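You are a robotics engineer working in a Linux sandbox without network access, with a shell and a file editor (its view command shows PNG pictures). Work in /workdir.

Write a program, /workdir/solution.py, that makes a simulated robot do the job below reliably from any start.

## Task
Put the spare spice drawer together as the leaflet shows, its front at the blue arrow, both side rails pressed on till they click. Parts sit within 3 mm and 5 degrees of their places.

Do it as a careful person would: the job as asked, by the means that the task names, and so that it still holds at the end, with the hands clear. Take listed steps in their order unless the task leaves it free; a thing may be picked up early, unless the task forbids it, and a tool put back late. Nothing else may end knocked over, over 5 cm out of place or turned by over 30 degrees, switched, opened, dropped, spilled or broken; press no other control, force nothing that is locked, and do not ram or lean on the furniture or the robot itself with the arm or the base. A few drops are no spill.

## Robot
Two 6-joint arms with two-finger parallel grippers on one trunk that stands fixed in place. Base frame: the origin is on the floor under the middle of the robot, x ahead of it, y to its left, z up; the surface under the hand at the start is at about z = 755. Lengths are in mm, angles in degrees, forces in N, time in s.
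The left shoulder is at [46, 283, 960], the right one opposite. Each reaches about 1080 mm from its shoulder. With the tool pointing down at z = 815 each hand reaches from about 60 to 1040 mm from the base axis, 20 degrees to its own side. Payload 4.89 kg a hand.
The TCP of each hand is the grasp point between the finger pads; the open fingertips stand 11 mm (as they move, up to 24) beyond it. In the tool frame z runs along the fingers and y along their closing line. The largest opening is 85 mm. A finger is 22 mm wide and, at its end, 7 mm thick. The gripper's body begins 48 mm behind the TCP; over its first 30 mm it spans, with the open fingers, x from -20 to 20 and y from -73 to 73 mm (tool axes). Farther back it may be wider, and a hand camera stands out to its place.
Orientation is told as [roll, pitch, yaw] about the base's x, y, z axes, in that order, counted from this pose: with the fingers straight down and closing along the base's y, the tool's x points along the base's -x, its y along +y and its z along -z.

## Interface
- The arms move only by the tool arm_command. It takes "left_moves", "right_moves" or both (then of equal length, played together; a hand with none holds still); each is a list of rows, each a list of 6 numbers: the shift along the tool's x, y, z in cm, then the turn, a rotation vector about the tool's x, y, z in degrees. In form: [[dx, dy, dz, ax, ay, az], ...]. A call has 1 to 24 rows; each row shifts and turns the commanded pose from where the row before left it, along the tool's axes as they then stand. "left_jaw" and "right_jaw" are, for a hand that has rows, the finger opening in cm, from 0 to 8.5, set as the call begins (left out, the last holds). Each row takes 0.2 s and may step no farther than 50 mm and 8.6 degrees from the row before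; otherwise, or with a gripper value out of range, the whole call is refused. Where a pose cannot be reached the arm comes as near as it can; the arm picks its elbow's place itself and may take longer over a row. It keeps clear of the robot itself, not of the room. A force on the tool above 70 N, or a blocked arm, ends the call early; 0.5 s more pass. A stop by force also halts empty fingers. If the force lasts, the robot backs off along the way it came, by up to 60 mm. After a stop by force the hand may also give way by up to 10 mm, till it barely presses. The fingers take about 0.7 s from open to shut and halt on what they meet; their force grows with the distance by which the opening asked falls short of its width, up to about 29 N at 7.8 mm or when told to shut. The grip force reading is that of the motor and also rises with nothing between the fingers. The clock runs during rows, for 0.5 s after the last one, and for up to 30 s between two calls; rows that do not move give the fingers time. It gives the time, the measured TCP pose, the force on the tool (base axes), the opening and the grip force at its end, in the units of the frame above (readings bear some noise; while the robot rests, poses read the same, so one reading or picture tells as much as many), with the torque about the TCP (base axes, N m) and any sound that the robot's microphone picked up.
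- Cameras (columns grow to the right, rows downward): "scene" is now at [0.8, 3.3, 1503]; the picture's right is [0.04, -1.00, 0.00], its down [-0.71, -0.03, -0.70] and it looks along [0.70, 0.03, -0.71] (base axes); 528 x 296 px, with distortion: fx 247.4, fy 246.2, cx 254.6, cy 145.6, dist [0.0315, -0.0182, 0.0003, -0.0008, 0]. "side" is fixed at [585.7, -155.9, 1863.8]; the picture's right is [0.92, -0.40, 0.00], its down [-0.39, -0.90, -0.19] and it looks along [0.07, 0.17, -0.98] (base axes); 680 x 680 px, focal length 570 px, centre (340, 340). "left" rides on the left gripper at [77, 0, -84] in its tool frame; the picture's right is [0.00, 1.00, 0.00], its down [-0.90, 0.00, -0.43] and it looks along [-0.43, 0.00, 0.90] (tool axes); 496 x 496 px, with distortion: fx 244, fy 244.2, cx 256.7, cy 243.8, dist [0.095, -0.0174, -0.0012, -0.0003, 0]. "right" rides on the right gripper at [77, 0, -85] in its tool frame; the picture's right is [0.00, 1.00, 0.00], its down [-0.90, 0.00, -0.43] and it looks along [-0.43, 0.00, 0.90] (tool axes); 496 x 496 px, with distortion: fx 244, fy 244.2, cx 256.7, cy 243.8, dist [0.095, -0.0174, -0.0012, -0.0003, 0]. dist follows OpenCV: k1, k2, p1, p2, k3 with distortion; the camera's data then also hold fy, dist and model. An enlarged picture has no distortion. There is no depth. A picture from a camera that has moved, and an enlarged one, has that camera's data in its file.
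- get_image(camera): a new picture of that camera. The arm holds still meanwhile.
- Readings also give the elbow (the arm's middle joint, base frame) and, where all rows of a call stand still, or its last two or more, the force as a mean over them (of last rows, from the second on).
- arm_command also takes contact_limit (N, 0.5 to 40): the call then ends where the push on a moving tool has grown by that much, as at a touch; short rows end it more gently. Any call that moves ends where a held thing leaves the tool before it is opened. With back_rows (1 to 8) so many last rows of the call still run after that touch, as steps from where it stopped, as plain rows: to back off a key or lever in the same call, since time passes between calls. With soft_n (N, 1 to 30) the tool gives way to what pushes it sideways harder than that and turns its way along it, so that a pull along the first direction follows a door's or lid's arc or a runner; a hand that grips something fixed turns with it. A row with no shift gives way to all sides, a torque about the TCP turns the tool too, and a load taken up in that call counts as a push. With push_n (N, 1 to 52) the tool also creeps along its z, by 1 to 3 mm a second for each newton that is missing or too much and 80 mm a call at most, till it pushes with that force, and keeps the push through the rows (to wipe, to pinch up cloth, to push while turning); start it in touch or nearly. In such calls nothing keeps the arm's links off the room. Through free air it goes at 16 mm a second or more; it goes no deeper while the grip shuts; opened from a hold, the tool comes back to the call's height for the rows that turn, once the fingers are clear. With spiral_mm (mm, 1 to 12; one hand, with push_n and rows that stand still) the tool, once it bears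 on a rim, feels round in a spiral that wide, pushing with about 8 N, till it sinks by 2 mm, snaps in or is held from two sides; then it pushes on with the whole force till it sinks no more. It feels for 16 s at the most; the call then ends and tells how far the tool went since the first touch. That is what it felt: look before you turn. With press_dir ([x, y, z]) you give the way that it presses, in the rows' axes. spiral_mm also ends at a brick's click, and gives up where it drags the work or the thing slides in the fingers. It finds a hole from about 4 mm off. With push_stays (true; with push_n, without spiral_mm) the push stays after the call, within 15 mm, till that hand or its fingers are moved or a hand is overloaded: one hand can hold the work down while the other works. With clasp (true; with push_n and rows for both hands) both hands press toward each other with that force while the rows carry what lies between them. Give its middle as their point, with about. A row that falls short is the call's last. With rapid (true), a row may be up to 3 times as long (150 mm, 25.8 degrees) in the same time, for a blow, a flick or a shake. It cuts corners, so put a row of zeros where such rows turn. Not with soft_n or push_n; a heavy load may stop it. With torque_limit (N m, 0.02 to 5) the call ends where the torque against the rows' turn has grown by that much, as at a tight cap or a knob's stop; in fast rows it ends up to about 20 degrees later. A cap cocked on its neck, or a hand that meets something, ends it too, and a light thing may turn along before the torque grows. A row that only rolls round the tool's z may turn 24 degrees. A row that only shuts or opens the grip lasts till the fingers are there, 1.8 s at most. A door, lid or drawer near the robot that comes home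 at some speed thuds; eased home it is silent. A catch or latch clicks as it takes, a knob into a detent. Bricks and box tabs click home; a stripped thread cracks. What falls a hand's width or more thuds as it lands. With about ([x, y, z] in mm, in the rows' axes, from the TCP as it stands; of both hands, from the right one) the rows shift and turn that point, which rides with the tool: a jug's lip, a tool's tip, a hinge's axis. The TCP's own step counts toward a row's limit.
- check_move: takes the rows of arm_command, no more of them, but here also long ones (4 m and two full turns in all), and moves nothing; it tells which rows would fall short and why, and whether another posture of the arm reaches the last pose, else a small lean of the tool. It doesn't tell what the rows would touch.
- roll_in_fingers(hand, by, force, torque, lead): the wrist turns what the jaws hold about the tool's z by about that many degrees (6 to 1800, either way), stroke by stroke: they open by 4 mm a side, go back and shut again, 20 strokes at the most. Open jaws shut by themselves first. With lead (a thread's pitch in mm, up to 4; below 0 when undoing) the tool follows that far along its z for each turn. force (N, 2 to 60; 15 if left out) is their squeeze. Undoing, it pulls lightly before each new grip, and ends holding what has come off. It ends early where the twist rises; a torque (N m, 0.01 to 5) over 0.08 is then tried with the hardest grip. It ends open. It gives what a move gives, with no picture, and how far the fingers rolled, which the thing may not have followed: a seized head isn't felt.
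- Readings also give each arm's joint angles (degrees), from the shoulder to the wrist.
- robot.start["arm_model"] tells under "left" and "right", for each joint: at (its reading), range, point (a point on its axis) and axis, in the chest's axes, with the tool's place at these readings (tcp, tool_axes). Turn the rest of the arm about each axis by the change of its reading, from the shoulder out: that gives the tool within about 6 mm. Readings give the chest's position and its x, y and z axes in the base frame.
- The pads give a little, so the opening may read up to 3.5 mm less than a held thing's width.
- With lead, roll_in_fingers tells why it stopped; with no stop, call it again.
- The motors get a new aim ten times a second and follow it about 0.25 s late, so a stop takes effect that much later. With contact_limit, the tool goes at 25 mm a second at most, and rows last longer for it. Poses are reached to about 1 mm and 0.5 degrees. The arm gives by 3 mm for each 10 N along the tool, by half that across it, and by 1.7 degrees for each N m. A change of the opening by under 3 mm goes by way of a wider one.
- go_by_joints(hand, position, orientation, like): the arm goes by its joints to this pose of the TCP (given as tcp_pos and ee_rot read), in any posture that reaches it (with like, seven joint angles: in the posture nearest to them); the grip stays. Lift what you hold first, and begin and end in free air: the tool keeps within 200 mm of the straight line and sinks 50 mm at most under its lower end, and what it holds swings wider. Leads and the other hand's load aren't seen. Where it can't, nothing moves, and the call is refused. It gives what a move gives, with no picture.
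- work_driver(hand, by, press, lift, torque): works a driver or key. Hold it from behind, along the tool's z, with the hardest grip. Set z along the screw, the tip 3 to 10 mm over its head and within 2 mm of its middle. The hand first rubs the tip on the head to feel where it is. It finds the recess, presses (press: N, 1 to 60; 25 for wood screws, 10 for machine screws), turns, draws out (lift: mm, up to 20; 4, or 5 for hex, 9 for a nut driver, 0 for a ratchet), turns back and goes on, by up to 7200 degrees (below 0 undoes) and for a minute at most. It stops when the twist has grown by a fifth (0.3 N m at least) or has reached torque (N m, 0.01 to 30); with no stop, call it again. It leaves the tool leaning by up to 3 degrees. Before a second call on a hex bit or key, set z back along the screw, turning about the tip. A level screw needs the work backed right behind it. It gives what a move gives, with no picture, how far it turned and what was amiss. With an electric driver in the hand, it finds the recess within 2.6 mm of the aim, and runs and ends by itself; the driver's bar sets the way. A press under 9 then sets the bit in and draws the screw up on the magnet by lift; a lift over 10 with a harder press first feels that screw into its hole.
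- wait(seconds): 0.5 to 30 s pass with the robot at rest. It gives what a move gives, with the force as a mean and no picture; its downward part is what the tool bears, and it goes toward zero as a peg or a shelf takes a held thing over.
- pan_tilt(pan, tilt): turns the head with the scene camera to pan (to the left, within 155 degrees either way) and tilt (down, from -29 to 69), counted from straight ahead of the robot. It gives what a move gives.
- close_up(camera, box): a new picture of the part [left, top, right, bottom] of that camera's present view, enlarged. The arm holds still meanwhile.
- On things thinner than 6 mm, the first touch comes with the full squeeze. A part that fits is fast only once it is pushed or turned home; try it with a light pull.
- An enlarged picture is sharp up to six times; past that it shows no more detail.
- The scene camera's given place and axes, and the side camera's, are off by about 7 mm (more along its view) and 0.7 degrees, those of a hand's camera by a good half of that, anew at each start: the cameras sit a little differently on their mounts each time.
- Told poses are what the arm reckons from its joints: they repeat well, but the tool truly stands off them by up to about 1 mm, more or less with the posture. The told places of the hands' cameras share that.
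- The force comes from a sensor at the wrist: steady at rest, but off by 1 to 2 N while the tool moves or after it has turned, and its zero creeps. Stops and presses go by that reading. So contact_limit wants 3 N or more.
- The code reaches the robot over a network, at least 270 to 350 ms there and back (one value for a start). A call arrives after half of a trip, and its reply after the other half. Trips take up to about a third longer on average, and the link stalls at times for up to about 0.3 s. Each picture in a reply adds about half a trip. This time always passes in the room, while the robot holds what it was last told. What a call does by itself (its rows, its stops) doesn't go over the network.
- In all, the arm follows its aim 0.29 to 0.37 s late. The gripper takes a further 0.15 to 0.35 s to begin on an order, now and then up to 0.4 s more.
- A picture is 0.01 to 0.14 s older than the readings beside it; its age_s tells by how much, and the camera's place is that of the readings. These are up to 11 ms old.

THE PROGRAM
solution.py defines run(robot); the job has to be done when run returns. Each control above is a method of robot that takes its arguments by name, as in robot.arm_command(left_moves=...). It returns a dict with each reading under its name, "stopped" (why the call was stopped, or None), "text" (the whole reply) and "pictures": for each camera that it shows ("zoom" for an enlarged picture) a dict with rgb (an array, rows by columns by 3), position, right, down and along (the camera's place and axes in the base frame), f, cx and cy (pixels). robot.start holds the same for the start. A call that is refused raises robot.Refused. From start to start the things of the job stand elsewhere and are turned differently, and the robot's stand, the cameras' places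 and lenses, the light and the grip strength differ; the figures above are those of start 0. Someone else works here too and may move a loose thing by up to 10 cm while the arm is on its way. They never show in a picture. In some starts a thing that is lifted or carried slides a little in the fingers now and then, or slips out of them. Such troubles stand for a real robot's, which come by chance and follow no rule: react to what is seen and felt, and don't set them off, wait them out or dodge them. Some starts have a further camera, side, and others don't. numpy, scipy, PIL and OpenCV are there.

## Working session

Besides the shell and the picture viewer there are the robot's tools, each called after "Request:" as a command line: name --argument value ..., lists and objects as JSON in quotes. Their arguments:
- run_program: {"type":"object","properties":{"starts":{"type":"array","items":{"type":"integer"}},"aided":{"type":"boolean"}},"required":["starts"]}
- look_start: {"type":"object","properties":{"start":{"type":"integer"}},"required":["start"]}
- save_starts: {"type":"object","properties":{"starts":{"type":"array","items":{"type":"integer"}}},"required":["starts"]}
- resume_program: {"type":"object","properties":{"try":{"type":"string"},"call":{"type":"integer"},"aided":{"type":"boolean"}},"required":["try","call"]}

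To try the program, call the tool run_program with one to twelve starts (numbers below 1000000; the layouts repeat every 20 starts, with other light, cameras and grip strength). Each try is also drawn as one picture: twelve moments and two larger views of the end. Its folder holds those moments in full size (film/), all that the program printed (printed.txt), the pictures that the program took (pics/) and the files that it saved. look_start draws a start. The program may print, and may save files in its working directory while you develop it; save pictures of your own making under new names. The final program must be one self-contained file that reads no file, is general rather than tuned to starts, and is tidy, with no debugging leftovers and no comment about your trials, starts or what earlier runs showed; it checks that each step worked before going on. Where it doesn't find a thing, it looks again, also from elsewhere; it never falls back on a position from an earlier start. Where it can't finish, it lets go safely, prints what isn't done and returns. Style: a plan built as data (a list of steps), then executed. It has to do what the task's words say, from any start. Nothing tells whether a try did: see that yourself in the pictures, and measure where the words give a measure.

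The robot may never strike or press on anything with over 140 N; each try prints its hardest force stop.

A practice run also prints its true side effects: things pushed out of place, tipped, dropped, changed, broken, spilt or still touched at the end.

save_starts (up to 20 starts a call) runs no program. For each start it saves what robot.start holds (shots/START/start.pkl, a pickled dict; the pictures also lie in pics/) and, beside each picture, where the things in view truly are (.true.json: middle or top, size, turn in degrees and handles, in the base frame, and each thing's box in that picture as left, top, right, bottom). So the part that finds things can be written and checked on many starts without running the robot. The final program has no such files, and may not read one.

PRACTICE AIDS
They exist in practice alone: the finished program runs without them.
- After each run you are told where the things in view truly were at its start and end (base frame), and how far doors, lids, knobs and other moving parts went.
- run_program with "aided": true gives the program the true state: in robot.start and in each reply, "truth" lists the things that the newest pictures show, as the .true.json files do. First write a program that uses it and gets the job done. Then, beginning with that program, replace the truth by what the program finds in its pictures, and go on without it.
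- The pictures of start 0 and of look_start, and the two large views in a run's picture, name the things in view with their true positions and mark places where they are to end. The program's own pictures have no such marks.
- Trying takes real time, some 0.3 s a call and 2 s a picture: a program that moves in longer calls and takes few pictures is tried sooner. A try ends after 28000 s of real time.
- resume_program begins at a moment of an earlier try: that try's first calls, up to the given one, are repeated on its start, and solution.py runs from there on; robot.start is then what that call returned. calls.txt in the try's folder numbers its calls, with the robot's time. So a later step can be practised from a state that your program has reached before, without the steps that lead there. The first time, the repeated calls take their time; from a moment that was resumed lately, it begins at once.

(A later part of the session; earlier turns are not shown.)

```bash
cd /workdir && cat src/a_geom.py src/b_models.py
```

```text
"""Assembles the spice drawer: back, front, dividers, side rails, handle and label clip.

Every part has a small solid model.  The models are matched to the edges in the pictures of the
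head and hand cameras, first to find the parts and then to line each held part up with its seat.
Lengths are in mm, angles in degrees, poses are 4x4 matrices in the robot's base frame.
"""
import itertools
import re
from collections import namedtuple
from functools import cached_property, lru_cache

import cv2
import numpy as np
from scipy.spatial import ConvexHull, cKDTree
from scipy.spatial.transform import Rotation

# ---------------------------------------------------------------------------------- poses


def pose(x=0.0, y=0.0, z=0.0, roll=0.0, pitch=0.0, yaw=0.0):
    T = np.eye(4)
    T[:3, :3] = Rotation.from_euler("xyz", [roll, pitch, yaw], degrees=True).as_matrix()
    T[:3, 3] = x, y, z
    return T


def from_twist(twist):
    """Pose(s) from a shift and a rotation vector."""
    twist = np.asarray(twist, float)
    T = np.zeros(twist.shape[:-1] + (4, 4))
    T[..., :3, :3] = Rotation.from_rotvec(twist[..., 3:], degrees=True).as_matrix()
    T[..., :3, 3] = twist[..., :3]
    T[..., 3, 3] = 1
    return T


def to_twist(T):
    return np.r_[T[:3, 3], Rotation.from_matrix(T[:3, :3]).as_rotvec(degrees=True)]


inv = np.linalg.inv
norm = np.linalg.norm


def apply(T, points):
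    return np.asarray(points) @ T[:3, :3].T + T[:3, 3]


def unit(v):
    return v / (norm(v, axis=-1, keepdims=True) + 1e-12)


def angle_between(a, b):
    return np.degrees(np.arccos(np.clip(a @ b, -1, 1)))


def shifted(T, shift):
    T = T.copy()
    T[:3, 3] += shift
    return T


def axes_pose(position, z, x):
    """The pose with that z axis and an x axis as near to x as can be."""
    T = np.eye(4)
    z = unit(z)
    x = unit(x - z * (x @ z))
    T[:3] = np.array([x, np.cross(z, x), z, position]).T
    return T


def gap(A, B):
    """Distance and angle between two poses."""
    twist = to_twist(inv(A) @ B)
    return norm(twist[:3]), norm(twist[3:])


class Frame:
    """A pose that rides on another one.  Its anchor, if any, is the value told by the robot."""

    def __init__(self, local, parent=None, anchor=None):
        self.local, self.parent, self.anchor = local, parent, anchor

    @property
    def world(self):
        return self.local if self.parent is None else self.parent.world @ self.local

    def chain(self):
        return [self] + (self.parent.chain() if self.parent else [])

    def put(self, world, parent=None):
        self.local = world if parent is None else inv(parent.world) @ world
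        self.parent = parent


# ---------------------------------------------------------------------------------- solid models

Box = namedtuple("Box", "x y z colour")
Rod = namedtuple("Rod", "start end radius colour")
Edge = namedtuple("Edge", "points tangents normals radii")
SAMPLE_STEP = 3.0
SIDES = (-1, 1)
X, Y, Z = np.eye(3)


def line(a, b, normals=np.zeros(3), radius=0.0):
    """A straight edge between faces with these normals, or one side of a rod of that radius."""
    a, b = np.array(a, float), np.array(b, float)
    count = max(2, int(round(norm(b - a) / SAMPLE_STEP)))
    t = (np.arange(count)[:, None] + 0.7) / (count + 0.4)
    return Edge(a + t * (b - a), np.tile(unit(b - a), (count, 1)),
                np.broadcast_to(normals, (count, 2, 3)), np.full(count, radius))


def circle(centre, axis, radius, count=12):
    u = unit(np.cross(axis, [0.48, 0.6, 0.64]))
    t = np.linspace(0, 2 * np.pi, count, endpoint=False)[:, None]
    out = np.cos(t) * u + np.sin(t) * np.cross(axis, u)
    return Edge(centre + radius * out, np.cross(axis, out), np.stack([out, 0 * out + axis], 1), np.zeros(count))


def spread_over(count, most):
    """At most so many evenly spread indices."""
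    return np.linspace(0, count - 1, min(count, most)).astype(int)


class Shape:
    """A union of boxes and rods, with marks (holes, print) as further edges."""

    def __init__(self, boxes=(), rods=(), marks=()):
        self.boxes, self.marks = list(boxes), list(marks)
        self.rods = [Rod(np.array(r.start, float), np.array(r.end, float), *r[2:]) for r in rods]
        spans = np.sort(np.array([b[:3] for b in self.boxes], float).reshape(-1, 3, 2))
        self.low, self.high = spans[..., 0], spans[..., 1]

    @cached_property
    def corners(self):
        """Points that span the shape."""
        points = [list(itertools.product(*b[:3])) for b in self.boxes]
        points += [circle(end, unit(r.end - r.start), r.radius, 8).points for r in self.rods for end in r[:2]]
        return np.vstack(points)

    @cached_property
    def bounds(self):
        return np.array([self.corners.min(0), self.corners.max(0)])

    @cached_property
    def edges(self):
        """Samples of all that can show as an edge, and the number of each sample's edge."""
        edges = self._box_edges() + self.marks
        for start, end, radius, _ in self.rods:
            axis = unit(end - start)
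            edges += [circle(start, -axis, radius), circle(end, axis, radius)]
            edges += [line(start, end, radius=radius * s) for s in SIDES]
        numbers = np.repeat(np.arange(len(edges)), [len(e.points) for e in edges])
        return Edge(*map(np.concatenate, zip(*edges))), numbers

    def _box_edges(self):
        """The boxes' edges, but for stretches that are buried or lie flush in a face."""
        edges = []
        colours = np.array([b.colour for b in self.boxes] + [""])
        for low, high in zip(self.low, self.high):
            for axis, i, j in itertools.product(range(3), (0, 1), (0, 1)):
                u, v, w = np.roll(np.eye(3), -axis, axis=0)
                start = low + (i * v + j * w) * (high - low)
                edge = line(start, start + u * (high - low), [SIDES[i] * v, SIDES[j] * w])
                around = edge.points[:, None, None] + 0.1 * np.array([v + w, v - w, w - v, -v - w])[:, None]
                inside = ((around > self.low) & (around < self.high)).all(-1)
                fill = colours[np.where(inside.any(-1), inside.argmax(-1), -1)]
                keep = np.array([(f == "").sum() % 2 == 1 or len(set(f)) > 2 for f in fill])
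                edges.append(Edge(*(field[keep] for field in edge)))
        return edges

    @cached_property
    def skin(self):
        """Points spread over the surface, with their normals and colours."""
        rng = np.random.default_rng(0)
        samples = []
        for low, high, box in zip(self.low, self.high, self.boxes):
            for axis, side in itertools.product(range(3), (0, 1)):
                places = rng.uniform(0.1, 0.9, (int(np.prod(np.delete(high - low, axis)) / 40), 3))
                places[:, axis] = side
                points, normal = low + places * (high - low), SIDES[side] * np.eye(3)[axis]
                samples += [(p, normal, box.colour) for p in points[self.distance(points + 0.1 * normal) > 0]]
        for start, end, _, colour in self.rods:
            samples += [(p, np.zeros(3), colour) for p in line(start, end).points]
        return [np.array(field) for field in zip(*samples)]

    @cached_property
    def spheres(self):
        """Centres and radii of spheres that fill the shape."""
        spheres = []
        for low, high in zip(self.low, self.high):
            radius = min(high - low) / 2
            counts = np.ceil((high - low - 2 * radius) / max(1.3 * radius, 7)).astype(int) + 1
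            grid = [np.linspace(a + radius, b - radius, n) for a, b, n in zip(low, high, counts)]
            spheres += [(*p, radius) for p in itertools.product(*grid)]
            spheres += [(*p, 0) for p in itertools.product(*zip(low, high))]
        for start, end, radius, _ in self.rods:
            length = norm(end - start)
            if length < radius:
                spheres += [(*p, 0) for p in circle((start + end) / 2, unit(end - start), radius).points]
                continue
            inset = unit(end - start) * min(radius, length / 2)
            spheres += [(*p, radius) for p in np.linspace(start + inset, end - inset, int(length / radius))]
        spheres = np.array(spheres)
        return spheres[:, :3], spheres[:, 3]

    def outline(self, eye):
        """Points, tangents and edge numbers of the edges that face eye."""
        edge, numbers = self.edges
        sight = eye - edge.points
        facing = (edge.normals * sight[:, None]).sum(2).max(1) >= 0
        points = edge.points + unit(np.cross(sight, edge.tangents)) * edge.radii[:, None]
        return points[facing], edge.tangents[facing], numbers[facing]

    def distance(self, points):
        """From each point to the surface; below zero inside."""
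        out = np.maximum(self.low - points[:, None], points[:, None] - self.high)
        nearest = (norm(out.clip(min=0), axis=2) + out.max(2).clip(max=0)).min(1, initial=np.inf)
        for start, end, radius, _ in self.rods:
            axis = unit(end - start)
            along = (points - start) @ axis
            out = np.c_[norm(points - start - np.outer(along, axis), axis=1) - radius,
                        np.maximum(-along, along - norm(end - start))]
            nearest = np.minimum(nearest, norm(out.clip(min=0), axis=1) + out.max(1).clip(max=0))
        return nearest

    def cast(self, eye, rays, grow):
        """How far along each ray from eye it first meets the shape, grown by so much."""
        rays = rays + 1e-9
        first = np.full(len(rays), np.inf)
        inverse = np.ascontiguousarray(1 / rays.T)
        for low, high in zip(self.low, self.high):
            a, b = (low - grow - eye)[:, None] * inverse, (high + grow - eye)[:, None] * inverse
            enter, leave = np.minimum(a, b).max(0), np.maximum(a, b).min(0)
            first = np.where((enter > 0) & (enter < np.minimum(leave, first)), enter, first)
        for start, end, radius, _ in self.rods:
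            axis, off = unit(end - start), eye - start
            rise = rays @ axis + 1e-9
            a, b = (-grow - off @ axis) / rise, (norm(end - start) + grow - off @ axis) / rise
            flat, off = rays - np.outer(rise, axis), off - axis * (off @ axis)
            square = np.einsum("ij,ij->i", flat, flat) + 1e-9
            middle = -(flat @ off) / square
            half = np.sqrt((middle ** 2 - (off @ off - (radius + grow) ** 2) / square).clip(min=0))
            enter, leave = np.maximum(np.minimum(a, b), middle - half), np.minimum(np.maximum(a, b), middle + half)
            first = np.where((enter > 0) & (enter < np.minimum(leave, first)), enter, first)
        return first


class Body(Frame):
    """A shape at a pose; the pose is None while the thing has not been found."""

    def __init__(self, name, shape, local=None, parent=None):
        super().__init__(local, parent)
        self.name, self.shape, self.last_seen = name, shape, None

    def lose(self, near):
        self.local, self.parent, self.last_seen = None, None, near

    @property
    def corners(self):
        return apply(self.world, self.shape.corners)

    @property
    def middle(self):
        return apply(self.world, self.shape.bounds.mean(0))

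    def cast(self, eye, rays, grow):
        T = self.world
        return self.shape.cast(apply(inv(T), eye), rays @ T[:3, :3], grow)

    def gaps(self, centres, radii):
        """The gaps to these spheres; lower bounds of them where they are wide."""
        local = apply(inv(self.world), centres)
        low, high = self.shape.bounds
        gaps = norm(np.maximum(low - local, local - high).clip(min=0), axis=1) - radii
        near = gaps < 60
        if near.any():
            gaps[near] = self.shape.distance(local[near]) - radii[near]
        return gaps


def even(half):
    return -half, half


def base_shape():
    """The base: x runs from its front to its back, z is up.  The parts' axes follow suit."""
    boxes = [Box(even(100), even(98), (0, 8), "white")]
    for s in SIDES:
        boxes += [Box(even(100), (98 * s, 110 * s), (0, 58), "dark"),
                  Box((-94, 100), (110 * s, 117 * s), (20.5, 39), "metal")]
        for x, half in ((-90, 4.5), (-43, 3), (0, 3), (43, 3), (90, 4.5)):
            boxes += [Box((x + t * half, x + t * (half + 4)), (93 * s, 98 * s), (8, 54), "dark") for t in SIDES]
    return Shape(boxes, marks=[circle(np.array([60 * t, 104 * s, 58]), Z, 3.5) for s in SIDES for t in SIDES])


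def back_shape():
    ribs = [Box((-9, -4), (3 * s, 7 * s), (0, 46), "white") for s in SIDES]
    return Shape([Box(even(4), even(97.5), (0, 58), "white")] + ribs)


def front_shape():
    face = (-27, -11)
    boxes = [Box(even(4), even(97.5), (0, 48), "dark"), Box((-11, -4), even(88), (0, 48), "black"),
             Box(face, even(25), (-7, 80), "white")]
    for s in SIDES:
        boxes.append(Box((4, 9), (3 * s, 7 * s), (0, 46), "dark"))
        boxes += [Box(face, (a * s, b * s), (-7, top), "white")
                  for a, b, top in ((25, 59.5, 84), (59.5, 68.5, 62), (68.5, 122, 84))]
    return Shape(boxes)


def lengthwise_shape():
    stops = [-85.5, -46, -40, -3, 3, 40, 46, 85.5]
    return Shape([Box(even(2.5), stops[i:i + 2], (0, 22.5 if i % 2 else 46), "blue") for i in range(7)])


def cross_shape():
    halves = [Box(even(2.5), (3 * s, 97.5 * s), (0, 46), "yellow") for s in SIDES]
    return Shape([Box(even(2.5), even(3), (23.5, 46), "yellow")] + halves)


def rail_shape():
    rods = [Rod((0, -84.5, 0), (0, 84.5, 0), 6, "metal")]
    for s in SIDES:
        rods += [Rod((0, 60 * s, top), (0, 60 * s, foot), radius, "metal")
                 for top, foot, radius in ((0, -20, 5.2), (-19, -28.7, 3))]
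    return Shape(rods=rods)


def handle_shape():
    rods = [Rod((0, -84.5, 0), (0, 84.5, 0), 6, "metal")]
    for s in SIDES:
        rods += [Rod((start, 64 * s, 0), (end, 64 * s, 0), radius, "metal")
                 for start, end, radius in ((0, 27, 5), (26, 28, 9), (27, 49, 4), (48, 50, 9))]
    return Shape(rods=rods)


def clip_shape():
    legs = [Box((8.5 * s, 11.5 * s), even(23), (0, 18), "red") for s in SIDES]
    labels = [Box((11.5 * s, 11.7 * s), even(20), (4, 16.5), "label") for s in SIDES]
    return Shape([Box(even(11.5), even(23), (18, 22), "red")] + labels + legs)


def panel_rack_shape():
    return Shape([Box(even(135), even(75), (0, 14), "wood")])


def fittings_rack_shape():
    return Shape([Box((-135, -39), even(85), (0, 17), "wood"), Box((-39, 135), even(85), (0, 13), "wood"),
                  Box((22.3, 38.3), even(85), (13, 47), "wood")])


def leaflet_shape():
    rows = [line((0, -201, z), (0, 201, z), -X) for z in (5.5, 93, 181, 268)]
    columns = [line((0, 100.5 * i, 93), (0, 100.5 * i, 268), -X) for i in range(-2, 3)]
    return Shape([Box((0, 2), even(210), (0, 300), "white")], marks=rows + columns)


def fingertip(opening):
    """How far the fingertips stand beyond the TCP at that opening."""
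    return np.sqrt(57.5 ** 2 - (opening / 2 - 5.65) ** 2) - 33


@lru_cache(maxsize=None)
def gripper_shape(opening):
    half, tip = opening / 2, fingertip(opening)
    boxes = [Box(even(19), even(38), (-100, -48), "dark")]
    rods = [Rod((0, 0, -90), (0, 0, -200), 39, "dark")]
    for s in SIDES:
        boxes += [Box(even(11), (half * s, (half + 7) * s), (tip - 37.5, tip), "dark"),
                  Box(even(7.5), ((half + 7) * s, (half + 14) * s), (tip - 42, tip - 5), "dark"),
                  Box(even(13.5), ((half + 2) * s, (half + 31) * s), (tip - 57, tip - 40), "dark")]
        for t in SIDES:
            rods += [Rod((13 * t, 13 * s, -77), (13 * t, (half + 7.5) * s, tip - 37), 7, "dark"),
                     Rod((7 * t, 60 * s, tip - 100), (7 * t, (half + 25.5) * s, tip - 46), 8, "dark")]
    return Shape(boxes, rods)


CAMERA_HOUSING = Shape([Box((64, 98), even(16), (-112, -80), "dark"), Box((36, 70), even(8), (-120, -100), "dark")])
```

```bash
cd /workdir && cat src/c_vision.py
```

```text
# ---------------------------------------------------------------------------------- pictures

# Ranges of log(R/G), log(G/B) and log(G), all counted from the colour of the table.
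COLOURS = {
    "yellow": ((0.08, 0.62), (0.6, 9), (-9, 9)),
    "blue": ((-9, -0.13), (-9, -0.04), (-2.6, 9)),
    "red": ((0.42, 9), (-0.25, 0.25), (-9, 9)),
    "wood": ((0.1, 0.42), (0.19, 0.58), (-9, 9)),
    "dark": (even(0.13), even(0.15), (-9, -0.6)),
    "black": (even(0.15), even(0.17), (-9, -0.6)),
    "white": (even(0.13), even(0.17), (-0.75, 9)),
    "label": (even(0.25), even(0.3), (-9, 9)),
    "metal": (even(0.13), even(0.19), (-9, 9)),
}
EDGE_FLOOR = 3.0    # an edge counts from so many times the picture's grain
DIRECTIONS = 8      # bins for the direction of edges


def told_pose(picture):
    """The camera's pose as the robot reckons it."""
    T = np.eye(4)
    axes = np.array([picture["right"], picture["down"], picture["along"]], float).T
    T[:3, :3] = Rotation.from_matrix(axes).as_matrix()
    T[:3, 3] = picture["position"]
    return T


class View:
    """An enlarged picture, with the camera's pose and the robot's bodies (blinds) at that time."""

    def __init__(self, picture, camera, blinds):
        self.camera, self.blinds, self.stand = camera, blinds, camera.stand
        self.offset = inv(self.stand.anchor) @ told_pose(picture)
        self.f = float(picture["f"])
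        self.centre = np.array([picture["cx"], picture["cy"]], float) - 0.5
        self.rgb = np.asarray(picture["rgb"], np.float32)
        self.size = np.array(self.rgb.shape[1::-1])
        tone = cv2.GaussianBlur(np.sqrt(self.rgb + 10), (0, 0), 0.6)
        self.slopes = [cv2.Scharr(tone, cv2.CV_32F, *d) / 32 for d in ((1, 0), (0, 1))]
        self.grain = max(float(np.median(norm(self.slopes[0], axis=2))), 0.02)

    @property
    def world(self):
        return self.stand.world @ self.offset @ self.camera.mount.local

    @property
    def eye(self):
        return self.world[:3, 3]

    def project(self, points):
        """Pixels and depths of points."""
        local = apply(inv(self.world), points)
        depth = local[..., 2].clip(min=1e-3)
        return self.centre + self.f * local[..., :2] / depth[..., None], depth

    def rays(self, pixels):
        """Rays of unit depth through pixels."""
        flat = (np.atleast_2d(pixels) - self.centre) / self.f
        return np.c_[flat, np.ones(len(flat))] @ self.world[:3, :3].T

    def frames(self, pixels):
        return ((pixels > 3) & (pixels < self.size - 4)).all(-1)

    def sees(self, points, scene, own=None):
        """Which of the points are in the picture and not hidden."""
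        seen = self.frames(self.project(points)[0])
        eye = self.eye
        for body in list(scene) + self.blinds:
            grow = -0.1 if body is own else 1.5 if body in self.blinds else 0.2
            seen[seen] = body.cast(eye, points[seen] - eye, grow) > 1
        return seen

    def tones_at(self, points):
        column, row = np.rint(self.project(points)[0]).astype(int).clip(0, self.size - 1).T
        return self.tones[row, column]

    @cached_property
    def tones(self):
        red, green, blue = np.moveaxis(np.log(cv2.GaussianBlur(self.rgb, (0, 0), 0.7) + 4), 2, 0)
        return np.dstack([red - green, green - blue, green])

    def is_colour(self, colour, tones):
        low, high = np.array(COLOURS[colour]).T + self.camera.white
        return ((tones > low) & (tones < high)).all(-1)

    @cached_property
    def edge_maps(self):
        """For each direction, where the picture has an edge."""
        strongest = (self.slopes[0] ** 2 + self.slopes[1] ** 2).argmax(2)[..., None]
        dx, dy = (np.take_along_axis(s, strongest, 2)[..., 0] * (20 / self.grain) for s in self.slopes)
        edges = cv2.Canny(dx.astype(np.int16), dy.astype(np.int16), 45, 90, L2gradient=True) > 0
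        direction = np.arctan2(dy, dx) / np.pi * DIRECTIONS
        return [edges & (abs((direction - k + DIRECTIONS / 2) % DIRECTIONS - DIRECTIONS / 2) < 0.9)
                for k in range(DIRECTIONS)]

    def edges_near(self, pixels, normals, reach):
        """Offsets along the normals, and strengths, of the clearest edges within reach."""
        steps = np.arange(-reach - 1, reach + 2)
        tangents = normals[:, ::-1] * [1, -1]
        slope = 0
        for aside in (-1.5, 0, 1.5):
            at = ((pixels + aside * tangents)[:, None] + steps[:, None] * normals[:, None]).astype(np.float32)
            for axis in (0, 1):
                slope = slope + cv2.remap(self.slopes[axis], at, None, cv2.INTER_CUBIC) * normals[:, axis, None, None]
        strength = norm(slope, axis=2) / 3
        before, peak, after = strength[:, :-2], strength[:, 1:-1], strength[:, 2:]
        offsets = steps[1:-1] + 0.5 * (after - before) / (2 * peak - before - after).clip(min=1e-6)
        peak = np.where((peak > before) & (peak >= after), peak, 0) / self.grain
        best = np.argsort(-peak, axis=1)[:, :4]
        return np.take_along_axis(offsets, best, 1), np.take_along_axis(peak, best, 1)


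# ---------------------------------------------------------------------------------- fine matching


class Trace:
    """The visible outline of one body in one view, with the picture's edges next to it."""

    def __init__(self, view, body, scene, reach):
        self.view, self.body = view, body
        T = body.world
        local, tangents, numbers = body.shape.outline(apply(inv(T), view.eye))
        pixels, depth = view.project(apply(T, local))
        heading = view.project(apply(T, local + tangents))[0] - pixels
        keep = view.sees(apply(T, local), scene, body) & (norm(heading, axis=1) * depth / view.f > 0.2)
        self.count = int(keep.sum())
        self.local, self.pixels, numbers = local[keep], pixels[keep], numbers[keep]
        self.normals = unit(heading[keep])[:, ::-1] * [1, -1]
        self.scale = depth[keep] / view.f
        if self.count and reach:
            span = int(np.clip(reach / np.median(self.scale), 3, 60))
            self.offsets, strength = view.edges_near(self.pixels, self.normals, span)
            self.clear = (strength / EDGE_FLOOR - 1).clip(min=0)
            self.weight = (np.bincount(numbers)[numbers] ** -0.5 * np.where(self._crowded(numbers), 0.1, 1)
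                           / (0.3 ** 2 + (0.5 * self.scale) ** 2))

    def _crowded(self, numbers):
        """Samples whose edge blurs into a neighbouring one."""
        radius = max(3.0, 0.7 * SAMPLE_STEP / np.median(self.scale))
        i, j = cKDTree(self.pixels).query_pairs(radius, output_type="ndarray").T
        apart = abs(((self.pixels[i] - self.pixels[j]) * self.normals[i]).sum(1))
        parallel = abs((self.normals[i] * self.normals[j]).sum(1)) > 0.95
        close = (numbers[i] != numbers[j]) & parallel & (apart > 0.4) & (apart < 2.8)
        crowded = np.zeros(self.count, bool)
        crowded[i[close]] = crowded[j[close]] = True
        return crowded

    def misfit(self, slack):
        """Per sample: the way to its likeliest edge in mm, and the trust in that edge."""
        moved = self.view.project(apply(self.body.world, self.local))[0] - self.pixels
        way = (self.offsets - (moved * self.normals).sum(1)[:, None]) * self.scale[:, None]
        near = np.exp(-0.5 * (way / np.hypot(slack, 0.5 * self.scale)[:, None]) ** 2)
        best = (near * np.sqrt(self.clear)).argmax(1)
        rows = np.arange(self.count)
        trust = near[rows, best] * self.clear[rows, best].clip(max=1)
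        return np.where(trust > 0, way[rows, best], 0), trust

    def leverage(self, free):
        """How the samples move across their edges (mm) with the twists of the free frames."""
        camera = self.view.world
        points = apply(self.body.world, self.local)
        flat = (self.pixels - self.view.centre) / self.view.f
        across = np.c_[self.normals, -(self.normals * flat).sum(1)] @ camera[:3, :3].T
        movers = [(frame, frame.world, 1) for frame in self.body.chain()]
        movers += [(self.view.stand, self.view.stand.world, -1), (self.view.camera.mount, camera, -1)]
        J = np.zeros((self.count, len(free), 6))
        for frame, T, sign in movers:
            if frame in free:
                turning = np.radians(np.cross(points - T[:3, 3], across))
                J[:, free.index(frame)] += sign * np.c_[across @ T[:3, :3], turning @ T[:3, :3]]
        return J.reshape(self.count, -1)


def traces_of(views, bodies, scene, reach):
    traces = [Trace(view, body, scene, reach) for view in views for body in bodies]
    return [trace for trace in traces if trace.count]


def fit(views, bodies, scene, spreads, slacks=(1.5, 0.7, 0.35)):
    """Adjusts the frames in spreads {frame: six spreads} till the bodies' edges match the views."""
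    free = list(spreads)
    anchors = [f.local if f.anchor is None else f.anchor for f in free]
    stiffness = 1 / np.concatenate([np.asarray(spreads[f], float) for f in free]) ** 2
    for slack in slacks:
        traces = traces_of(views, bodies, scene, 3 * slack)
        for _ in range(5):
            H = np.diag(stiffness)
            g = -stiffness * np.concatenate([to_twist(inv(a) @ f.local) for a, f in zip(anchors, free)])
            for trace in traces:
                way, trust = trace.misfit(slack)
                J = trace.leverage(free)
                weighted = J.T * (trust * trace.weight)
                H += weighted @ J
                g += weighted @ way
            for frame, twist in zip(free, np.linalg.solve(H, g).reshape(-1, 6)):
                frame.local = frame.local @ from_twist(twist)


Match = namedtuple("Match", "share weakest")


def with_riders(body, scene):
    return [body] + [other for other in scene if body in other.chain()[1:]]


def match(views, body, scene):
    """The share of the body's edges that the views bear out: in all, and in the weakest direction."""
    found, expected = np.zeros((6, 6)), 1e-3 * np.eye(6)
    matched, total = 0.0, 10.0
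    for trace in traces_of(views, with_riders(body, scene), scene, 1.5):
        trust = trace.misfit(0.5)[1]
        J = trace.leverage([body])
        found += J.T * (trust * trace.weight) @ J
        expected += J.T * trace.weight @ J
        matched, total = matched + trust @ trace.weight, total + trace.weight.sum()
    return Match(matched / total, np.linalg.eigvals(np.linalg.solve(expected, found)).real.min())


# ---------------------------------------------------------------------------------- searching


class Probes:
    """A few edge and surface samples of a body and of what rides on it, in the body's frame."""

    def __init__(self, root, group, most):
        edges, skins = [], []
        for body in group:
            T = inv(root.world) @ body.world
            edge, R = body.shape.edges[0], T[:3, :3]
            points, normals, colours = body.shape.skin
            edges.append((apply(T, edge.points), edge.tangents @ R.T, edge.normals @ R.T, edge.radii))
            skins.append((apply(T, points), normals @ R.T, colours))
        self.edge = Edge(*(f[spread_over(len(f), most)] for f in map(np.concatenate, zip(*edges))))
        self.points, self.normals, self.colours = (f[spread_over(len(f), most // 2)]
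                                                   for f in map(np.concatenate, zip(*skins)))


class Clues:
    """What one view says about where a body is, given all other things in it."""

    def __init__(self, view, probes, others, near):
        self.view, self.probes = view, probes
        self.scale = norm(near - view.eye) / view.f
        columns, rows = np.meshgrid(*(np.arange(2, n + 4, 4) for n in view.size))
        rays = view.rays(np.c_[columns.ravel(), rows.ravel()])
        self.depth = np.min([b.cast(view.eye, rays, 0) for b in others + view.blinds], 0).reshape(rows.shape)
        explained = np.zeros(view.size[::-1], np.uint8)
        for trace in traces_of([view], others, others, 0):
            half = trace.normals[:, ::-1] * [1, -1] * SAMPLE_STEP / 2 / trace.scale[:, None]
            strokes = np.rint(np.stack([trace.pixels - half, trace.pixels + half], 1)).astype(np.int32)
            cv2.polylines(explained, strokes, False, 1, 2)
        self.to_edge = [cv2.distanceTransform(explained | ~edges, cv2.DIST_L2, 3) for edges in view.edge_maps]
        names, self.colour_index = np.unique(probes.colours, return_inverse=True)
        self.masks = [view.is_colour(name, view.tones).astype(np.float32) for name in names]
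        self.maps = {}

    def _maps(self, slack):
        if slack not in self.maps:
            blur = max(1.0, slack / self.scale)
            near = [np.exp(-0.5 * (d / blur) ** 2) for d in self.to_edge]
            wide, narrow = (2 * int(4 * blur) + 1,) * 2, (2 * int(blur) + 1,) * 2
            self.maps = {slack: (np.array([n - 0.7 * cv2.blur(n, wide) for n in near]) - 0.15,
                                 np.array([cv2.blur(m, narrow) for m in self.masks]) - 0.5)}
        return self.maps[slack]

    def _mean(self, maps, layers, points, facing, slack):
        pixels = self.view.centre + self.view.f * points[..., :2] / points[..., 2:].clip(min=1)
        column, row = np.moveaxis((pixels + 0.5).astype(np.int32).clip(0, self.view.size - 1), 2, 0)
        seen = facing & self.view.frames(pixels) & (points[..., 2] < self.depth[row // 4, column // 4] + 4 + slack)
        return (maps[layers, row, column] * seen).sum(1) / (facing.sum(1) + 1)

    def rate(self, poses, slack):
        """How well the body's edges and colours would agree with the picture at these poses."""
        edge_maps, colour_maps = self._maps(slack)
        probes, edge = self.probes, self.probes.edge
        T = inv(self.view.world) @ poses
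        turn, shift = T[:, :3, :3].transpose(0, 2, 1), T[:, None, :3, 3]
        eye = -(shift @ T[:, :3, :3])[:, 0]

        def faces(points, normals):
            return eye @ normals.T >= (points * normals).sum(1)

        points = edge.points @ turn + shift
        across = unit(np.cross(points, edge.tangents @ turn))
        direction = np.rint(np.arctan2(across[..., 1], across[..., 0]) / np.pi * DIRECTIONS).astype(int) % DIRECTIONS
        facing = faces(edge.points, edge.normals[:, 0]) | faces(edge.points, edge.normals[:, 1])
        return (self._mean(edge_maps, direction, points + across * edge.radii[:, None], facing, slack)
                + 0.7 * self._mean(colour_maps, self.colour_index, probes.points @ turn + shift,
                                   faces(probes.points, probes.normals), slack))


def best_apart(poses, scores, points, apart, most):
    """Indices of the best poses that put the points at least so far from each other's."""
    order = np.argsort(-scores)[:40 * most]
    places = (points @ poses[order, :3, :3].transpose(0, 2, 1) + poses[order, None, :3, 3]).reshape(len(order), -1)
    chosen, left = [], np.arange(len(order))
    while len(left) and len(chosen) < most:
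        chosen.append(left[0])
        left = left[norm(places[left] - places[left[0]], axis=1) > apart * np.sqrt(len(points))]
    return order[chosen]


def search(body, views, scene, guesses, slack, freedom, breadth=12):
    """Improves guessed poses, coarse to fine, by random steps; gives the best few."""
    rng = np.random.default_rng(0)
    group = with_riders(body, scene)
    probes = Probes(body, group, 150 if len(group) == 1 else 300)
    clues = [Clues(v, probes, [b for b in scene if b not in group], guesses[:, :3, 3].mean(0)) for v in views]
    points = probes.edge.points
    middle = pose(*points.mean(0))
    if not freedom[3]:
        middle[:3, :3] = guesses[0, :3, :3].T
    extent = (points @ middle[:3, :3]).var(0)
    arms = np.sqrt(extent.sum() - extent)
    stride = np.r_[1, 1, 1, np.degrees(1 / arms.clip(min=20))] * freedom
    poses = guesses
    while True:
        for _ in range(2):
            scores = np.concatenate([np.mean([c.rate(batch, slack) for c in clues], 0)
                                     for batch in np.array_split(poses, len(poses) // 1000 + 1)])
            best = poses[best_apart(poses, scores, points[::15], 1.2 * slack, breadth)]
            steps = rng.normal(size=(30 * len(best), 6)) * stride * slack * rng.uniform(0.2, 1, (30 * len(best), 1))
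            poses = np.r_[best, np.repeat(best, 30, 0) @ middle @ from_twist(steps) @ inv(middle)]
        if slack < 1.3:
            return best
        slack, breadth = slack * 0.55, max(12, breadth // 2)


def grid_poses(xs, ys, yaws, rest):
    """All poses at these places and turns, for a thing that rests on the table as in rest."""
    x, y, yaw = (g.ravel() for g in np.meshgrid(xs, ys, yaws))
    return from_twist(np.c_[x, y, 0 * x, 0 * x, 0 * x, yaw]) @ rest


def poses_around(T, spread, count):
    """The pose T and random ones around it."""
    rng = np.random.default_rng(0)
    return T @ from_twist(rng.normal(size=(count, 6)) * spread * np.linspace(0, 1, count)[:, None] ** 0.3)
```

```bash
cd /workdir && cat src/d_robot.py src/e_parts.py src/f_place.py
```

```text
# ---------------------------------------------------------------------------------- the robot

TOOL_DOWN = np.diag([-1.0, 1.0, -1.0, 1.0])
STAND_SPREAD = (0.6, 0.6, 0.6, 0.05, 0.05, 0.05)    # how far a told pose may be off
PLAY = np.array([0.7, 0.7, 0.7, 0.3, 0.3, 0.3])     # how far a told pose may lie from the commanded one


class Trouble(Exception):
    """A step did not go as planned."""


def straight(start, end, step=25.0):
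    """Poses on the straight way from start to end."""
    twist = to_twist(inv(start) @ end)
    count = int(max(1, np.ceil(norm(twist[:3]) / step), np.ceil(norm(twist[3:]) / 7)))
    return list(start @ from_twist(np.outer(np.arange(1, count + 1) / count, twist)))


class Camera:
    def __init__(self, robot, name, stand, spread):
        self.robot, self.name, self.stand, self.spread = robot, name, stand, spread
        self.lens = robot.start["pictures"][name]
        self.offset = inv(stand.anchor) @ told_pose(self.lens)
        self.mount = Frame(np.eye(4), anchor=np.eye(4))
        self.white = np.zeros(3)

    def shoot(self, points, blinds, margin=15):
        """An enlarged picture of the points and their surroundings; None if they are out of view."""
        lens, size = self.lens, np.array(self.lens["rgb"].shape[1::-1])
        local = apply(inv(self.stand.world @ self.offset @ self.mount.local), points)
        depth = local[:, 2:].clip(min=20)
        flat = (local[:, :2] / depth).clip(-1.3, 1.3)
        square = (flat ** 2).sum(1, keepdims=True)
        k1, k2 = lens.get("dist", (0, 0))[:2]
        pixels = [lens["cx"], lens["cy"]] + lens["f"] * flat * (1 + k1 * square + k2 * square ** 2)
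        pad = margin * lens["f"] / depth
        low, high = (pixels - pad).min(0).clip(0, size), (pixels + pad).max(0).clip(0, size)
        if (high - low).min() < 4:
            return None
        half = size * max(((high - low) / size).max(), 1 / 6) / 2
        middle = ((low + high) / 2).clip(half, size - half)
        box = [int(round(v)) for v in (*(middle - half), *(middle + half))]
        return View(self.robot.close_up(camera=self.name, box=box)["pictures"]["zoom"], self, blinds)


Posture = namedtuple("Posture", "links roll spare")


def hand_bodies(tool, opening):
    return [Body("gripper", gripper_shape(int(round(opening))), np.eye(4), tool),
            Body("housing", CAMERA_HOUSING, np.eye(4), tool)]


class Arm:
    """One arm: its kinematics, its bodies and its moves."""

    def __init__(self, robot, name, sounds):
        self.robot, self.name, self.sounds, self.side = robot, name, sounds, 1 if name == "left" else -1
        model = robot.start["arm_model"][name]
        points = np.array(model["point"] + [model["tcp"]], float)
        across = np.array(model["axis"][1], float)
        flat = points - np.outer(points @ across, across)
        self.shoulder = points[0] + robot.start["chest position"]
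        self.upper, self.fore = norm(flat[3] - flat[1]), norm(flat[4] - flat[3])
        self.inset = (points[5] - points[0]) @ across
        self.wrist, self.hand = abs(np.array(model["axis"][5:]) @ (points[7] - points[5]))
        self.held = self.camera = None
        self._read(robot.start)
        self.aim = self.told
        self.camera = Camera(robot, name, self.tool, (3, 3, 4, 0.4, 0.4, 0.4))
        self.rest = pose(450, 520 * self.side, 1060) @ TOOL_DOWN

    def _read(self, reply):
        self.sounds += re.findall("[a-z]+", str(reply.get("heard", "")))
        self.told = pose(*reply[self.name + "_tcp_pos"], *reply[self.name + "_ee_rot"]) @ TOOL_DOWN
        self.width = float(reply[self.name + "_width"])
        self.tool = Frame(self.told, anchor=self.told)
        if self.camera:
            self.camera.stand = self.tool
        if self.held:
            self.held.parent = self.tool

    def _wrist_axes(self, position, z):
        """The wrist's centre, the normal of the arm's plane and the axis of the middle wrist joint."""
        centre = position - self.hand * z
        x, y, _ = centre - self.shoulder
        heading = np.arctan2(y, x) - np.arcsin(np.clip(self.inset / np.hypot(x, y), -1, 1))
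        across = np.array([-np.sin(heading), np.cos(heading), 0])
        return centre, across, np.cross(z, across)

    def posture(self, T):
        """The links, the last joint's angle and the reach to spare (below 0: not reached) at T."""
        z = T[:3, 2]
        centre, across, middle = self._wrist_axes(T[:3, 3], z)
        bend, middle = np.degrees(np.arcsin(min(norm(middle), 1))), unit(middle)
        roll = np.degrees(np.arctan2(np.cross(middle, -T[:3, 0]) @ z, -T[:3, 0] @ middle))
        inner = centre - self.wrist * middle
        outer = inner - self.inset * across
        span, way = norm(outer - self.shoulder), unit(outer - self.shoulder)
        along = min((span ** 2 + self.upper ** 2 - self.fore ** 2) / (2 * span), self.upper)
        elbow = self.shoulder + along * way + np.sqrt(self.upper ** 2 - along ** 2) * np.cross(way, across)
        inward = np.sign(self.inset) * across
        links = [(self.shoulder + 138 * inward, elbow + 138 * inward, 58), (elbow + 205 * inward, elbow - 50 * inward, 60),
                 (elbow, outer, 46), (outer - 58 * inward, inner, 42), (inner - 58 * middle, centre, 42),
                 (centre - 58 * z, centre + 70 * z, 42)]
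        spare = min(self.upper + self.fore - 12 - span, span - 250, 4 * (bend - 20), 4 * (170 - abs(roll)))
        return Posture([Rod(*link, "metal") for link in links], roll, spare)

    def bodies(self, T=None, opening=None):
        """The links, the gripper and the camera's housing, as they are or would be."""
        tool = self.tool if T is None else Frame(T)
        links = Body("links", Shape(rods=self.posture(tool.world).links), np.eye(4))
        return [links] + hand_bodies(tool, self.width if opening is None else opening)

    def swing(self, start, end, step):
        """Poses on the straight way from start to end along which the last joint turns evenly."""
        rolls = self.posture(start).roll, self.posture(end).roll
        angle = angle_between(start[:3, 2], end[:3, 2])
        tip = unit(np.cross(start[:3, 2], end[:3, 2])) * angle
        count = int(max(1, np.ceil(gap(start, end)[0] / step), np.ceil((angle + abs(rolls[1] - rolls[0])) / 7)))
        poses = [start]
        for t in np.arange(1, count + 1) / count:
            position = start[:3, 3] + t * (end[:3, 3] - start[:3, 3])
            z = Rotation.from_rotvec(t * tip, degrees=True).apply(start[:3, 2])
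            level = axes_pose(position, z, -self._wrist_axes(position, z)[2])
            poses += straight(poses[-1], level @ pose(yaw=rolls[0] + t * (rolls[1] - rolls[0])), step + 1)
        return poses[1:]

    def follow(self, poses, jaw=None, pause=2, **options):
        """Moves through the poses and pauses for so many rows; tells why it stopped early, if it did."""
        poses = list(poses) + [poses[-1] if len(poses) else self.aim] * pause
        if jaw is not None:
            options[self.name + "_jaw"] = float(np.clip(jaw, 0, 85)) / 10
        for first in range(0, len(poses), 24):
            chunk, start = poses[first:first + 24], self.aim
            rows = [(to_twist(inv(a) @ b) * [0.1, 0.1, 0.1, 1, 1, 1]).tolist() for a, b in zip([start] + chunk, chunk)]
            reply = self.robot.arm_command(**{self.name + "_moves": rows}, **options)
            self._read(reply)
            distance, angle = gap(chunk[-1], self.told)
            stopped = reply["stopped"] or ("the %s arm fell short" % self.name if distance > 12 or angle > 5 else None)
            self.aim = self.told if stopped else chunk[-1]
            if self.held and self.width < 1:
                back = (start - self.told)[:3, 3]
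                self.held.lose(self.held.middle + unit(back) * min(norm(back), 60))
                self.held = None
                raise Trouble("the part has left the %s hand" % self.name)
            if stopped:
                return stopped
        if pause > 1:
            error = to_twist(inv(self.aim) @ self.told)
            self.aim = self.aim @ from_twist(error - error.clip(-PLAY, PLAY))
        return None

    def move(self, poses, **options):
        """Moves through free air; any early stop is trouble."""
        stopped = self.follow(poses, **options)
        if stopped:
            raise Trouble(stopped)

    def go(self, goal, step=15.0, **options):
        self.move(straight(self.aim, goal, step), **options)

    def feel(self, goal, force):
        """Moves slowly toward goal till it touches with that force; tells how far short it ended."""
        self.follow(straight(self.aim, goal, 4), pause=1, contact_limit=force)
        return gap(self.told, goal)[0]

    def aim_for(self, T):
        """What to command so that the tool truly comes to T, by the latest pictures."""
        return self.told @ inv(self.tool.world) @ T

    def set_jaw(self, opening):
        self.follow([], jaw=opening, pause=4)


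# ---------------------------------------------------------------------------------- the parts

# A grip: the tool's pose in the part's frame, the part's width between the pads, and how poor it is.
Grip = namedtuple("Grip", "tool width cost")
# A kind of part: its model and grips, the middle of its top, the turns that leave it the same, and
# whether it is gripped by a round bar.
Kind = namedtuple("Kind", "shape grips top alike round")
# A part: its rack and place there, what it goes on and where, how far it slides down to get there,
# and whether it clicks.
Item = namedtuple("Item", "name kind rack slot host seat travel clicks", defaults=(False,))
ONE_WAY, END_FOR_END, UPSIDE_DOWN = [pose()], [pose(), pose(yaw=180)], [pose(), pose(roll=180)]
LEANS = (0, -12, 12, -24, 24, -36, 36, -48, 48)


def grips_at(point, approach, closing, width, depth, cost):
    """Grips whose fingertips reach so far past a point of the surface, at every lean about the closing line."""
    grips = []
    for flip, lean in itertools.product(SIDES, LEANS):
        T = axes_pose(point + approach * depth / 2, approach, flip * np.cross(closing, approach)) @ pose(pitch=lean)
        bite = (depth / 2 - 10 * abs(np.sin(np.radians(lean)))) / np.cos(np.radians(lean))
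        grips.append(Grip(T @ pose(z=bite - fingertip(width)), width, cost + abs(lean) * 4 / max(depth, 4)))
    return grips


def block_grips(spans, closing, depths, places, cost=0):
    """Grips across a block: from its ends, and from its long sides at these places along it."""
    middle, size = np.mean(spans, 1), np.ptp(spans, 1)
    grips = []
    for approach, (rank, depth) in itertools.product((X, Y, Z, -X, -Y, -Z), enumerate(depths)):
        if approach @ closing == 0:
            for y in (0,) if approach[1] else sorted({s * place for place in places for s in SIDES}):
                point = middle - approach * size / 2 + Y * y
                grips += grips_at(point, approach, closing, size @ closing, depth, cost + 12 * rank + abs(point[1]) / 2)
    return grips


def divider_grips(half):
    spans = even(2.5), even(half), (0, 46)
    return block_grips(spans, X, (28, 14), (0, 22, 62)) + block_grips(spans, Z, (12, 4.2, 3), (22, 62), 10)


def back_grips():
    spans = even(4), even(97.5), (0, 58)
    return (grips_at(np.array([-2.5, 0, 58]), -Z, X, 13, 32, 0) + block_grips(spans, X, (28, 14), (26, 62))
            + block_grips(spans, Z, (14, 7, 5), (26, 62), 10))


def front_grips():
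    return (block_grips(((-27, -11), even(122), (-7, 80)), X, (27, 14), (0, 43, 85))
            + block_grips(((-11, 4), even(88), (0, 48)), Z, (12,), (0, 43, 70), 10))


def bar_grips():
    return block_grips((even(6), even(84.5), even(6)), X, (22, 16, 11, 9.5), (0, 20, 38))


def clip_grips():
    spans = even(11.5), even(23), (0, 22)
    return (block_grips(spans, X, (18, 10), (0, 12)) + block_grips(spans, Y, (18, 10), (0,), 5)
            + block_grips(spans, Z, (18, 10), (0, 12), 10))


BACK = Kind(back_shape(), back_grips(), (0, 0, 58), ONE_WAY, False)
FRONT = Kind(front_shape(), front_grips(), (-19, 0, 80), ONE_WAY, False)
LENGTHWISE = Kind(lengthwise_shape(), divider_grips(85.5), (0, 0, 46), END_FOR_END, False)
CROSS = Kind(cross_shape(), divider_grips(97.5), (0, 0, 46), END_FOR_END, False)
RAIL = Kind(rail_shape(), bar_grips(), (0, 0, 6), END_FOR_END, True)
HANDLE = Kind(handle_shape(), bar_grips(), (0, 0, 6), UPSIDE_DOWN, True)
CLIP = Kind(clip_shape(), clip_grips(), (0, 0, 22), END_FOR_END, False)

# The parts in the leaflet's order.
ITEMS = {item.name: item for item in [
    Item("back panel", BACK, "panel rack", pose(110.5, 0, 6), "base", pose(90, 0, 8), 50),
    Item("drawer front", FRONT, "fittings rack", pose(115.5, 0, 13), "base", pose(-90.5, 0, 8), 57),
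    Item("lengthwise divider", LENGTHWISE, "panel rack", pose(55, 0, 6), "base", pose(0, 0, 8, yaw=90), 58),
    Item("rear cross divider", CROSS, "panel rack", pose(-110, 0, 6), "base", pose(43, 0, 8), 50),
    Item("middle cross divider", CROSS, "panel rack", pose(-55, 0, 6), "base", pose(0, 0, 8), 50),
    Item("front cross divider", CROSS, "panel rack", pose(0, 0, 6), "base", pose(-43, 0, 8), 50),
    Item("left side rail", RAIL, "fittings rack", pose(-115, 0, 37), "base", pose(0, 104, 78, yaw=90), 9, True),
    Item("right side rail", RAIL, "fittings rack", pose(-65, 0, 37), "base", pose(0, -104, 78, yaw=90), 9, True),
    Item("bar handle", HANDLE, "fittings rack", pose(-7.5, 0, 37, pitch=-4), "drawer front", pose(-57, 0, 65.5), 27),
    Item("label clip", CLIP, None, None, "drawer front", pose(-19, 0, 62), 22),
]}
BLUE_ARROW = np.array([-64.0, -48.0, 8.0])      # on the base's floor, next to the front


# ---------------------------------------------------------------------------------- moving about

CARRY_HEIGHT = 108      # parts are carried so far above the table, clear of the drawer's front


def spheres_of(bodies):
    return (np.vstack([apply(b.world, b.shape.spheres[0]) for b in bodies]),
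            np.concatenate([b.shape.spheres[1] for b in bodies]))


def apart(movers, others):
    """The least gap between two sets of bodies."""
    centres, radii = spheres_of(movers)
    return min(body.gaps(centres, radii).min() for body in others)


class Workplace:
    """The robot, what it knows of the things on the table, and how it keeps clear of them."""

    def __init__(self, robot):
        self.robot, self.sounds = robot, []
        self.arms = [Arm(robot, name, self.sounds) for name in ("left", "right")]
        self.table = Body("table", Shape([Box((300, 1400), even(900), (-50, 0), "white")]), pose(z=755))
        shapes = {"base": base_shape(), "panel rack": panel_rack_shape(),
                  "fittings rack": fittings_rack_shape(), "leaflet": leaflet_shape()}
        shapes.update({item.name: item.kind.shape for item in ITEMS.values()})
        self.things = {name: Body(name, shape) for name, shape in shapes.items()}
        self.base, self.leaflet = self.things["base"], self.things["leaflet"]
        self.racks = [self.things["panel rack"], self.things["fittings rack"]]

    @property
    def level(self):
        """The height of the table's top."""
        return self.table.local[2, 3]

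    @property
    def scene(self):
        """The things whose poses are known."""
        return [thing for thing in self.things.values() if all(f.local is not None for f in thing.chain())]

    @property
    def holder(self):
        return next((arm for arm in self.arms if arm.held), None)

    def other(self, arm):
        return self.arms[arm is self.arms[0]]

    def clearance(self, movers, but=None):
        """The least gap between the movers and the table or the things on it."""
        return apart(movers, [thing for thing in self.scene if thing is not but] + [self.table])

    def loaded(self, arm, T, opening=None):
        """The arm's bodies at T with the part that it holds."""
        load = [Body("load", arm.held.shape, T @ arm.held.local)] if arm.held else []
        return arm.bodies(T, opening) + load

    def carried(self, shape, T):
        """The pose T of a part, raised to the height at which it is carried."""
        return shifted(T, Z * max(0, self.level + CARRY_HEIGHT - apply(T, shape.corners)[:, 2].min()))

    def way(self, arm, goal, opening):
        """Poses from the arm's aim to goal that keep clear of everything, or None."""
        start, step, other = arm.aim, 30 if arm.held else 45, self.other(arm).bodies()

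        def room(T):
            movers = self.loaded(arm, T, opening)
            return np.array([self.clearance(movers, arm.held), 0.6 * apart(movers, other)])

        def lifted(T, z):
            return shifted(T, Z * max(0, z - T[2, 3]))

        def passable(T):
            wanted = np.min([least + gap(end, T)[0] / 6 for end, least in ends], 0).clip(max=20)
            return arm.posture(T).spare > least_spare and (room(T) >= wanted).all()

        ends = [(T, room(T).clip(max=20) - 2) for T in (start, goal)]
        least_spare = min(0, arm.posture(start).spare) - 6
        if ends[1][1].min() < -2:
            return None
        heights = max(start[2, 3], goal[2, 3]) + np.array([0, 25, 50, 80, 140])
        routes = [[goal]] + [[lifted(start, z), lifted(goal, z), goal] for z in heights]
        routes += [[lifted(start, z), arm.rest, lifted(goal, z), goal] for z in self.level + np.array([120, 250])]
        backs = [T @ pose(z=-80) for T in (start, goal)]
        routes += [[*backs, goal], [backs[0], arm.rest, backs[1], goal]]
        for route in routes:
            poses = [start]
            for T in route:
                if max(gap(poses[-1], T)) > 0.01:
                    poses += arm.swing(poses[-1], T, step)
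            if all(passable(T) for a, b in zip(poses, poses[1:]) for T in straight(a, b, 16)):
                return poses[1:]
        return None

    def travel(self, arm, goal, jaw=None):
        """Takes the hand to goal through free air; the other arm makes way if need be."""
        other, opening = self.other(arm), arm.width if jaw is None else jaw
        if max(*gap(arm.aim, goal), abs(opening - arm.width)) < 3:
            return
        crowded = not other.held and apart(self.loaded(arm, goal, opening), other.bodies()) < 60
        poses = None if crowded else self.way(arm, goal, opening)
        if poses is None and not other.held:
            other.move(self.way(other, other.rest, other.width) or [])
            poses = self.way(arm, goal, opening)
        if poses is None:
            raise Trouble("the %s arm finds no clear way" % arm.name)
        arm.move(poses, jaw=jaw)

    def viewpoint(self, arm, target, heading, dip, distance, avoid=()):
        """A clear pose from which the hand's camera looks at target, about as wished; else its rest."""
        obstacles = list(avoid) or self.other(arm).bodies(self.other(arm).rest)
        changes = sorted(itertools.product((0, -20, 20, -40, 40, -70, 70), (0, 15, -12, 30, -30), (0, 60, 130, 220)),
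                         key=lambda c: abs(c[0]) + 1.5 * abs(c[1]) + c[2] / 3)
        for turn, steeper, farther in changes:
            sight = pose(pitch=dip + steeper, yaw=heading + turn)
            T = sight @ pose(pitch=-78) @ TOOL_DOWN
            T[:3, 3] = target - sight[:3, 0] * (distance + farther) - T[:3, :3] @ arm.camera.offset[:3, 3]
            if arm.posture(T).spare > 5:
                movers = arm.bodies(T, 85)
                if T[2, 3] > self.level + 150 and self.clearance(movers) > 30 and apart(movers, obstacles) > 65:
                    return T
        return arm.rest

    def lift(self, arm):
        """Raises the held part straight up to the height at which it is carried."""
        arm.go(self.carried(arm.held.shape, arm.aim @ arm.held.local) @ inv(arm.held.local), 10)

    def back_off(self):
        """Draws both hands up out of the work."""
        for arm in sorted(self.arms, key=lambda arm: arm is self.holder):
            if arm.held:
                self.lift(arm)
            elif arm.aim[2, 3] < self.level + 140 or self.clearance(arm.bodies()) < 15:
                arm.follow(straight(arm.aim, arm.aim @ pose(z=-50), 15), pause=0)
                arm.follow(straight(arm.aim, shifted(arm.aim, Z * max(0, self.level + 160 - arm.aim[2, 3]))))

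    def park(self):
        """Takes the empty hands to their rest."""
        self.back_off()
        for arm in self.arms:
            if not arm.held:
                self.travel(arm, arm.rest, 85)
```

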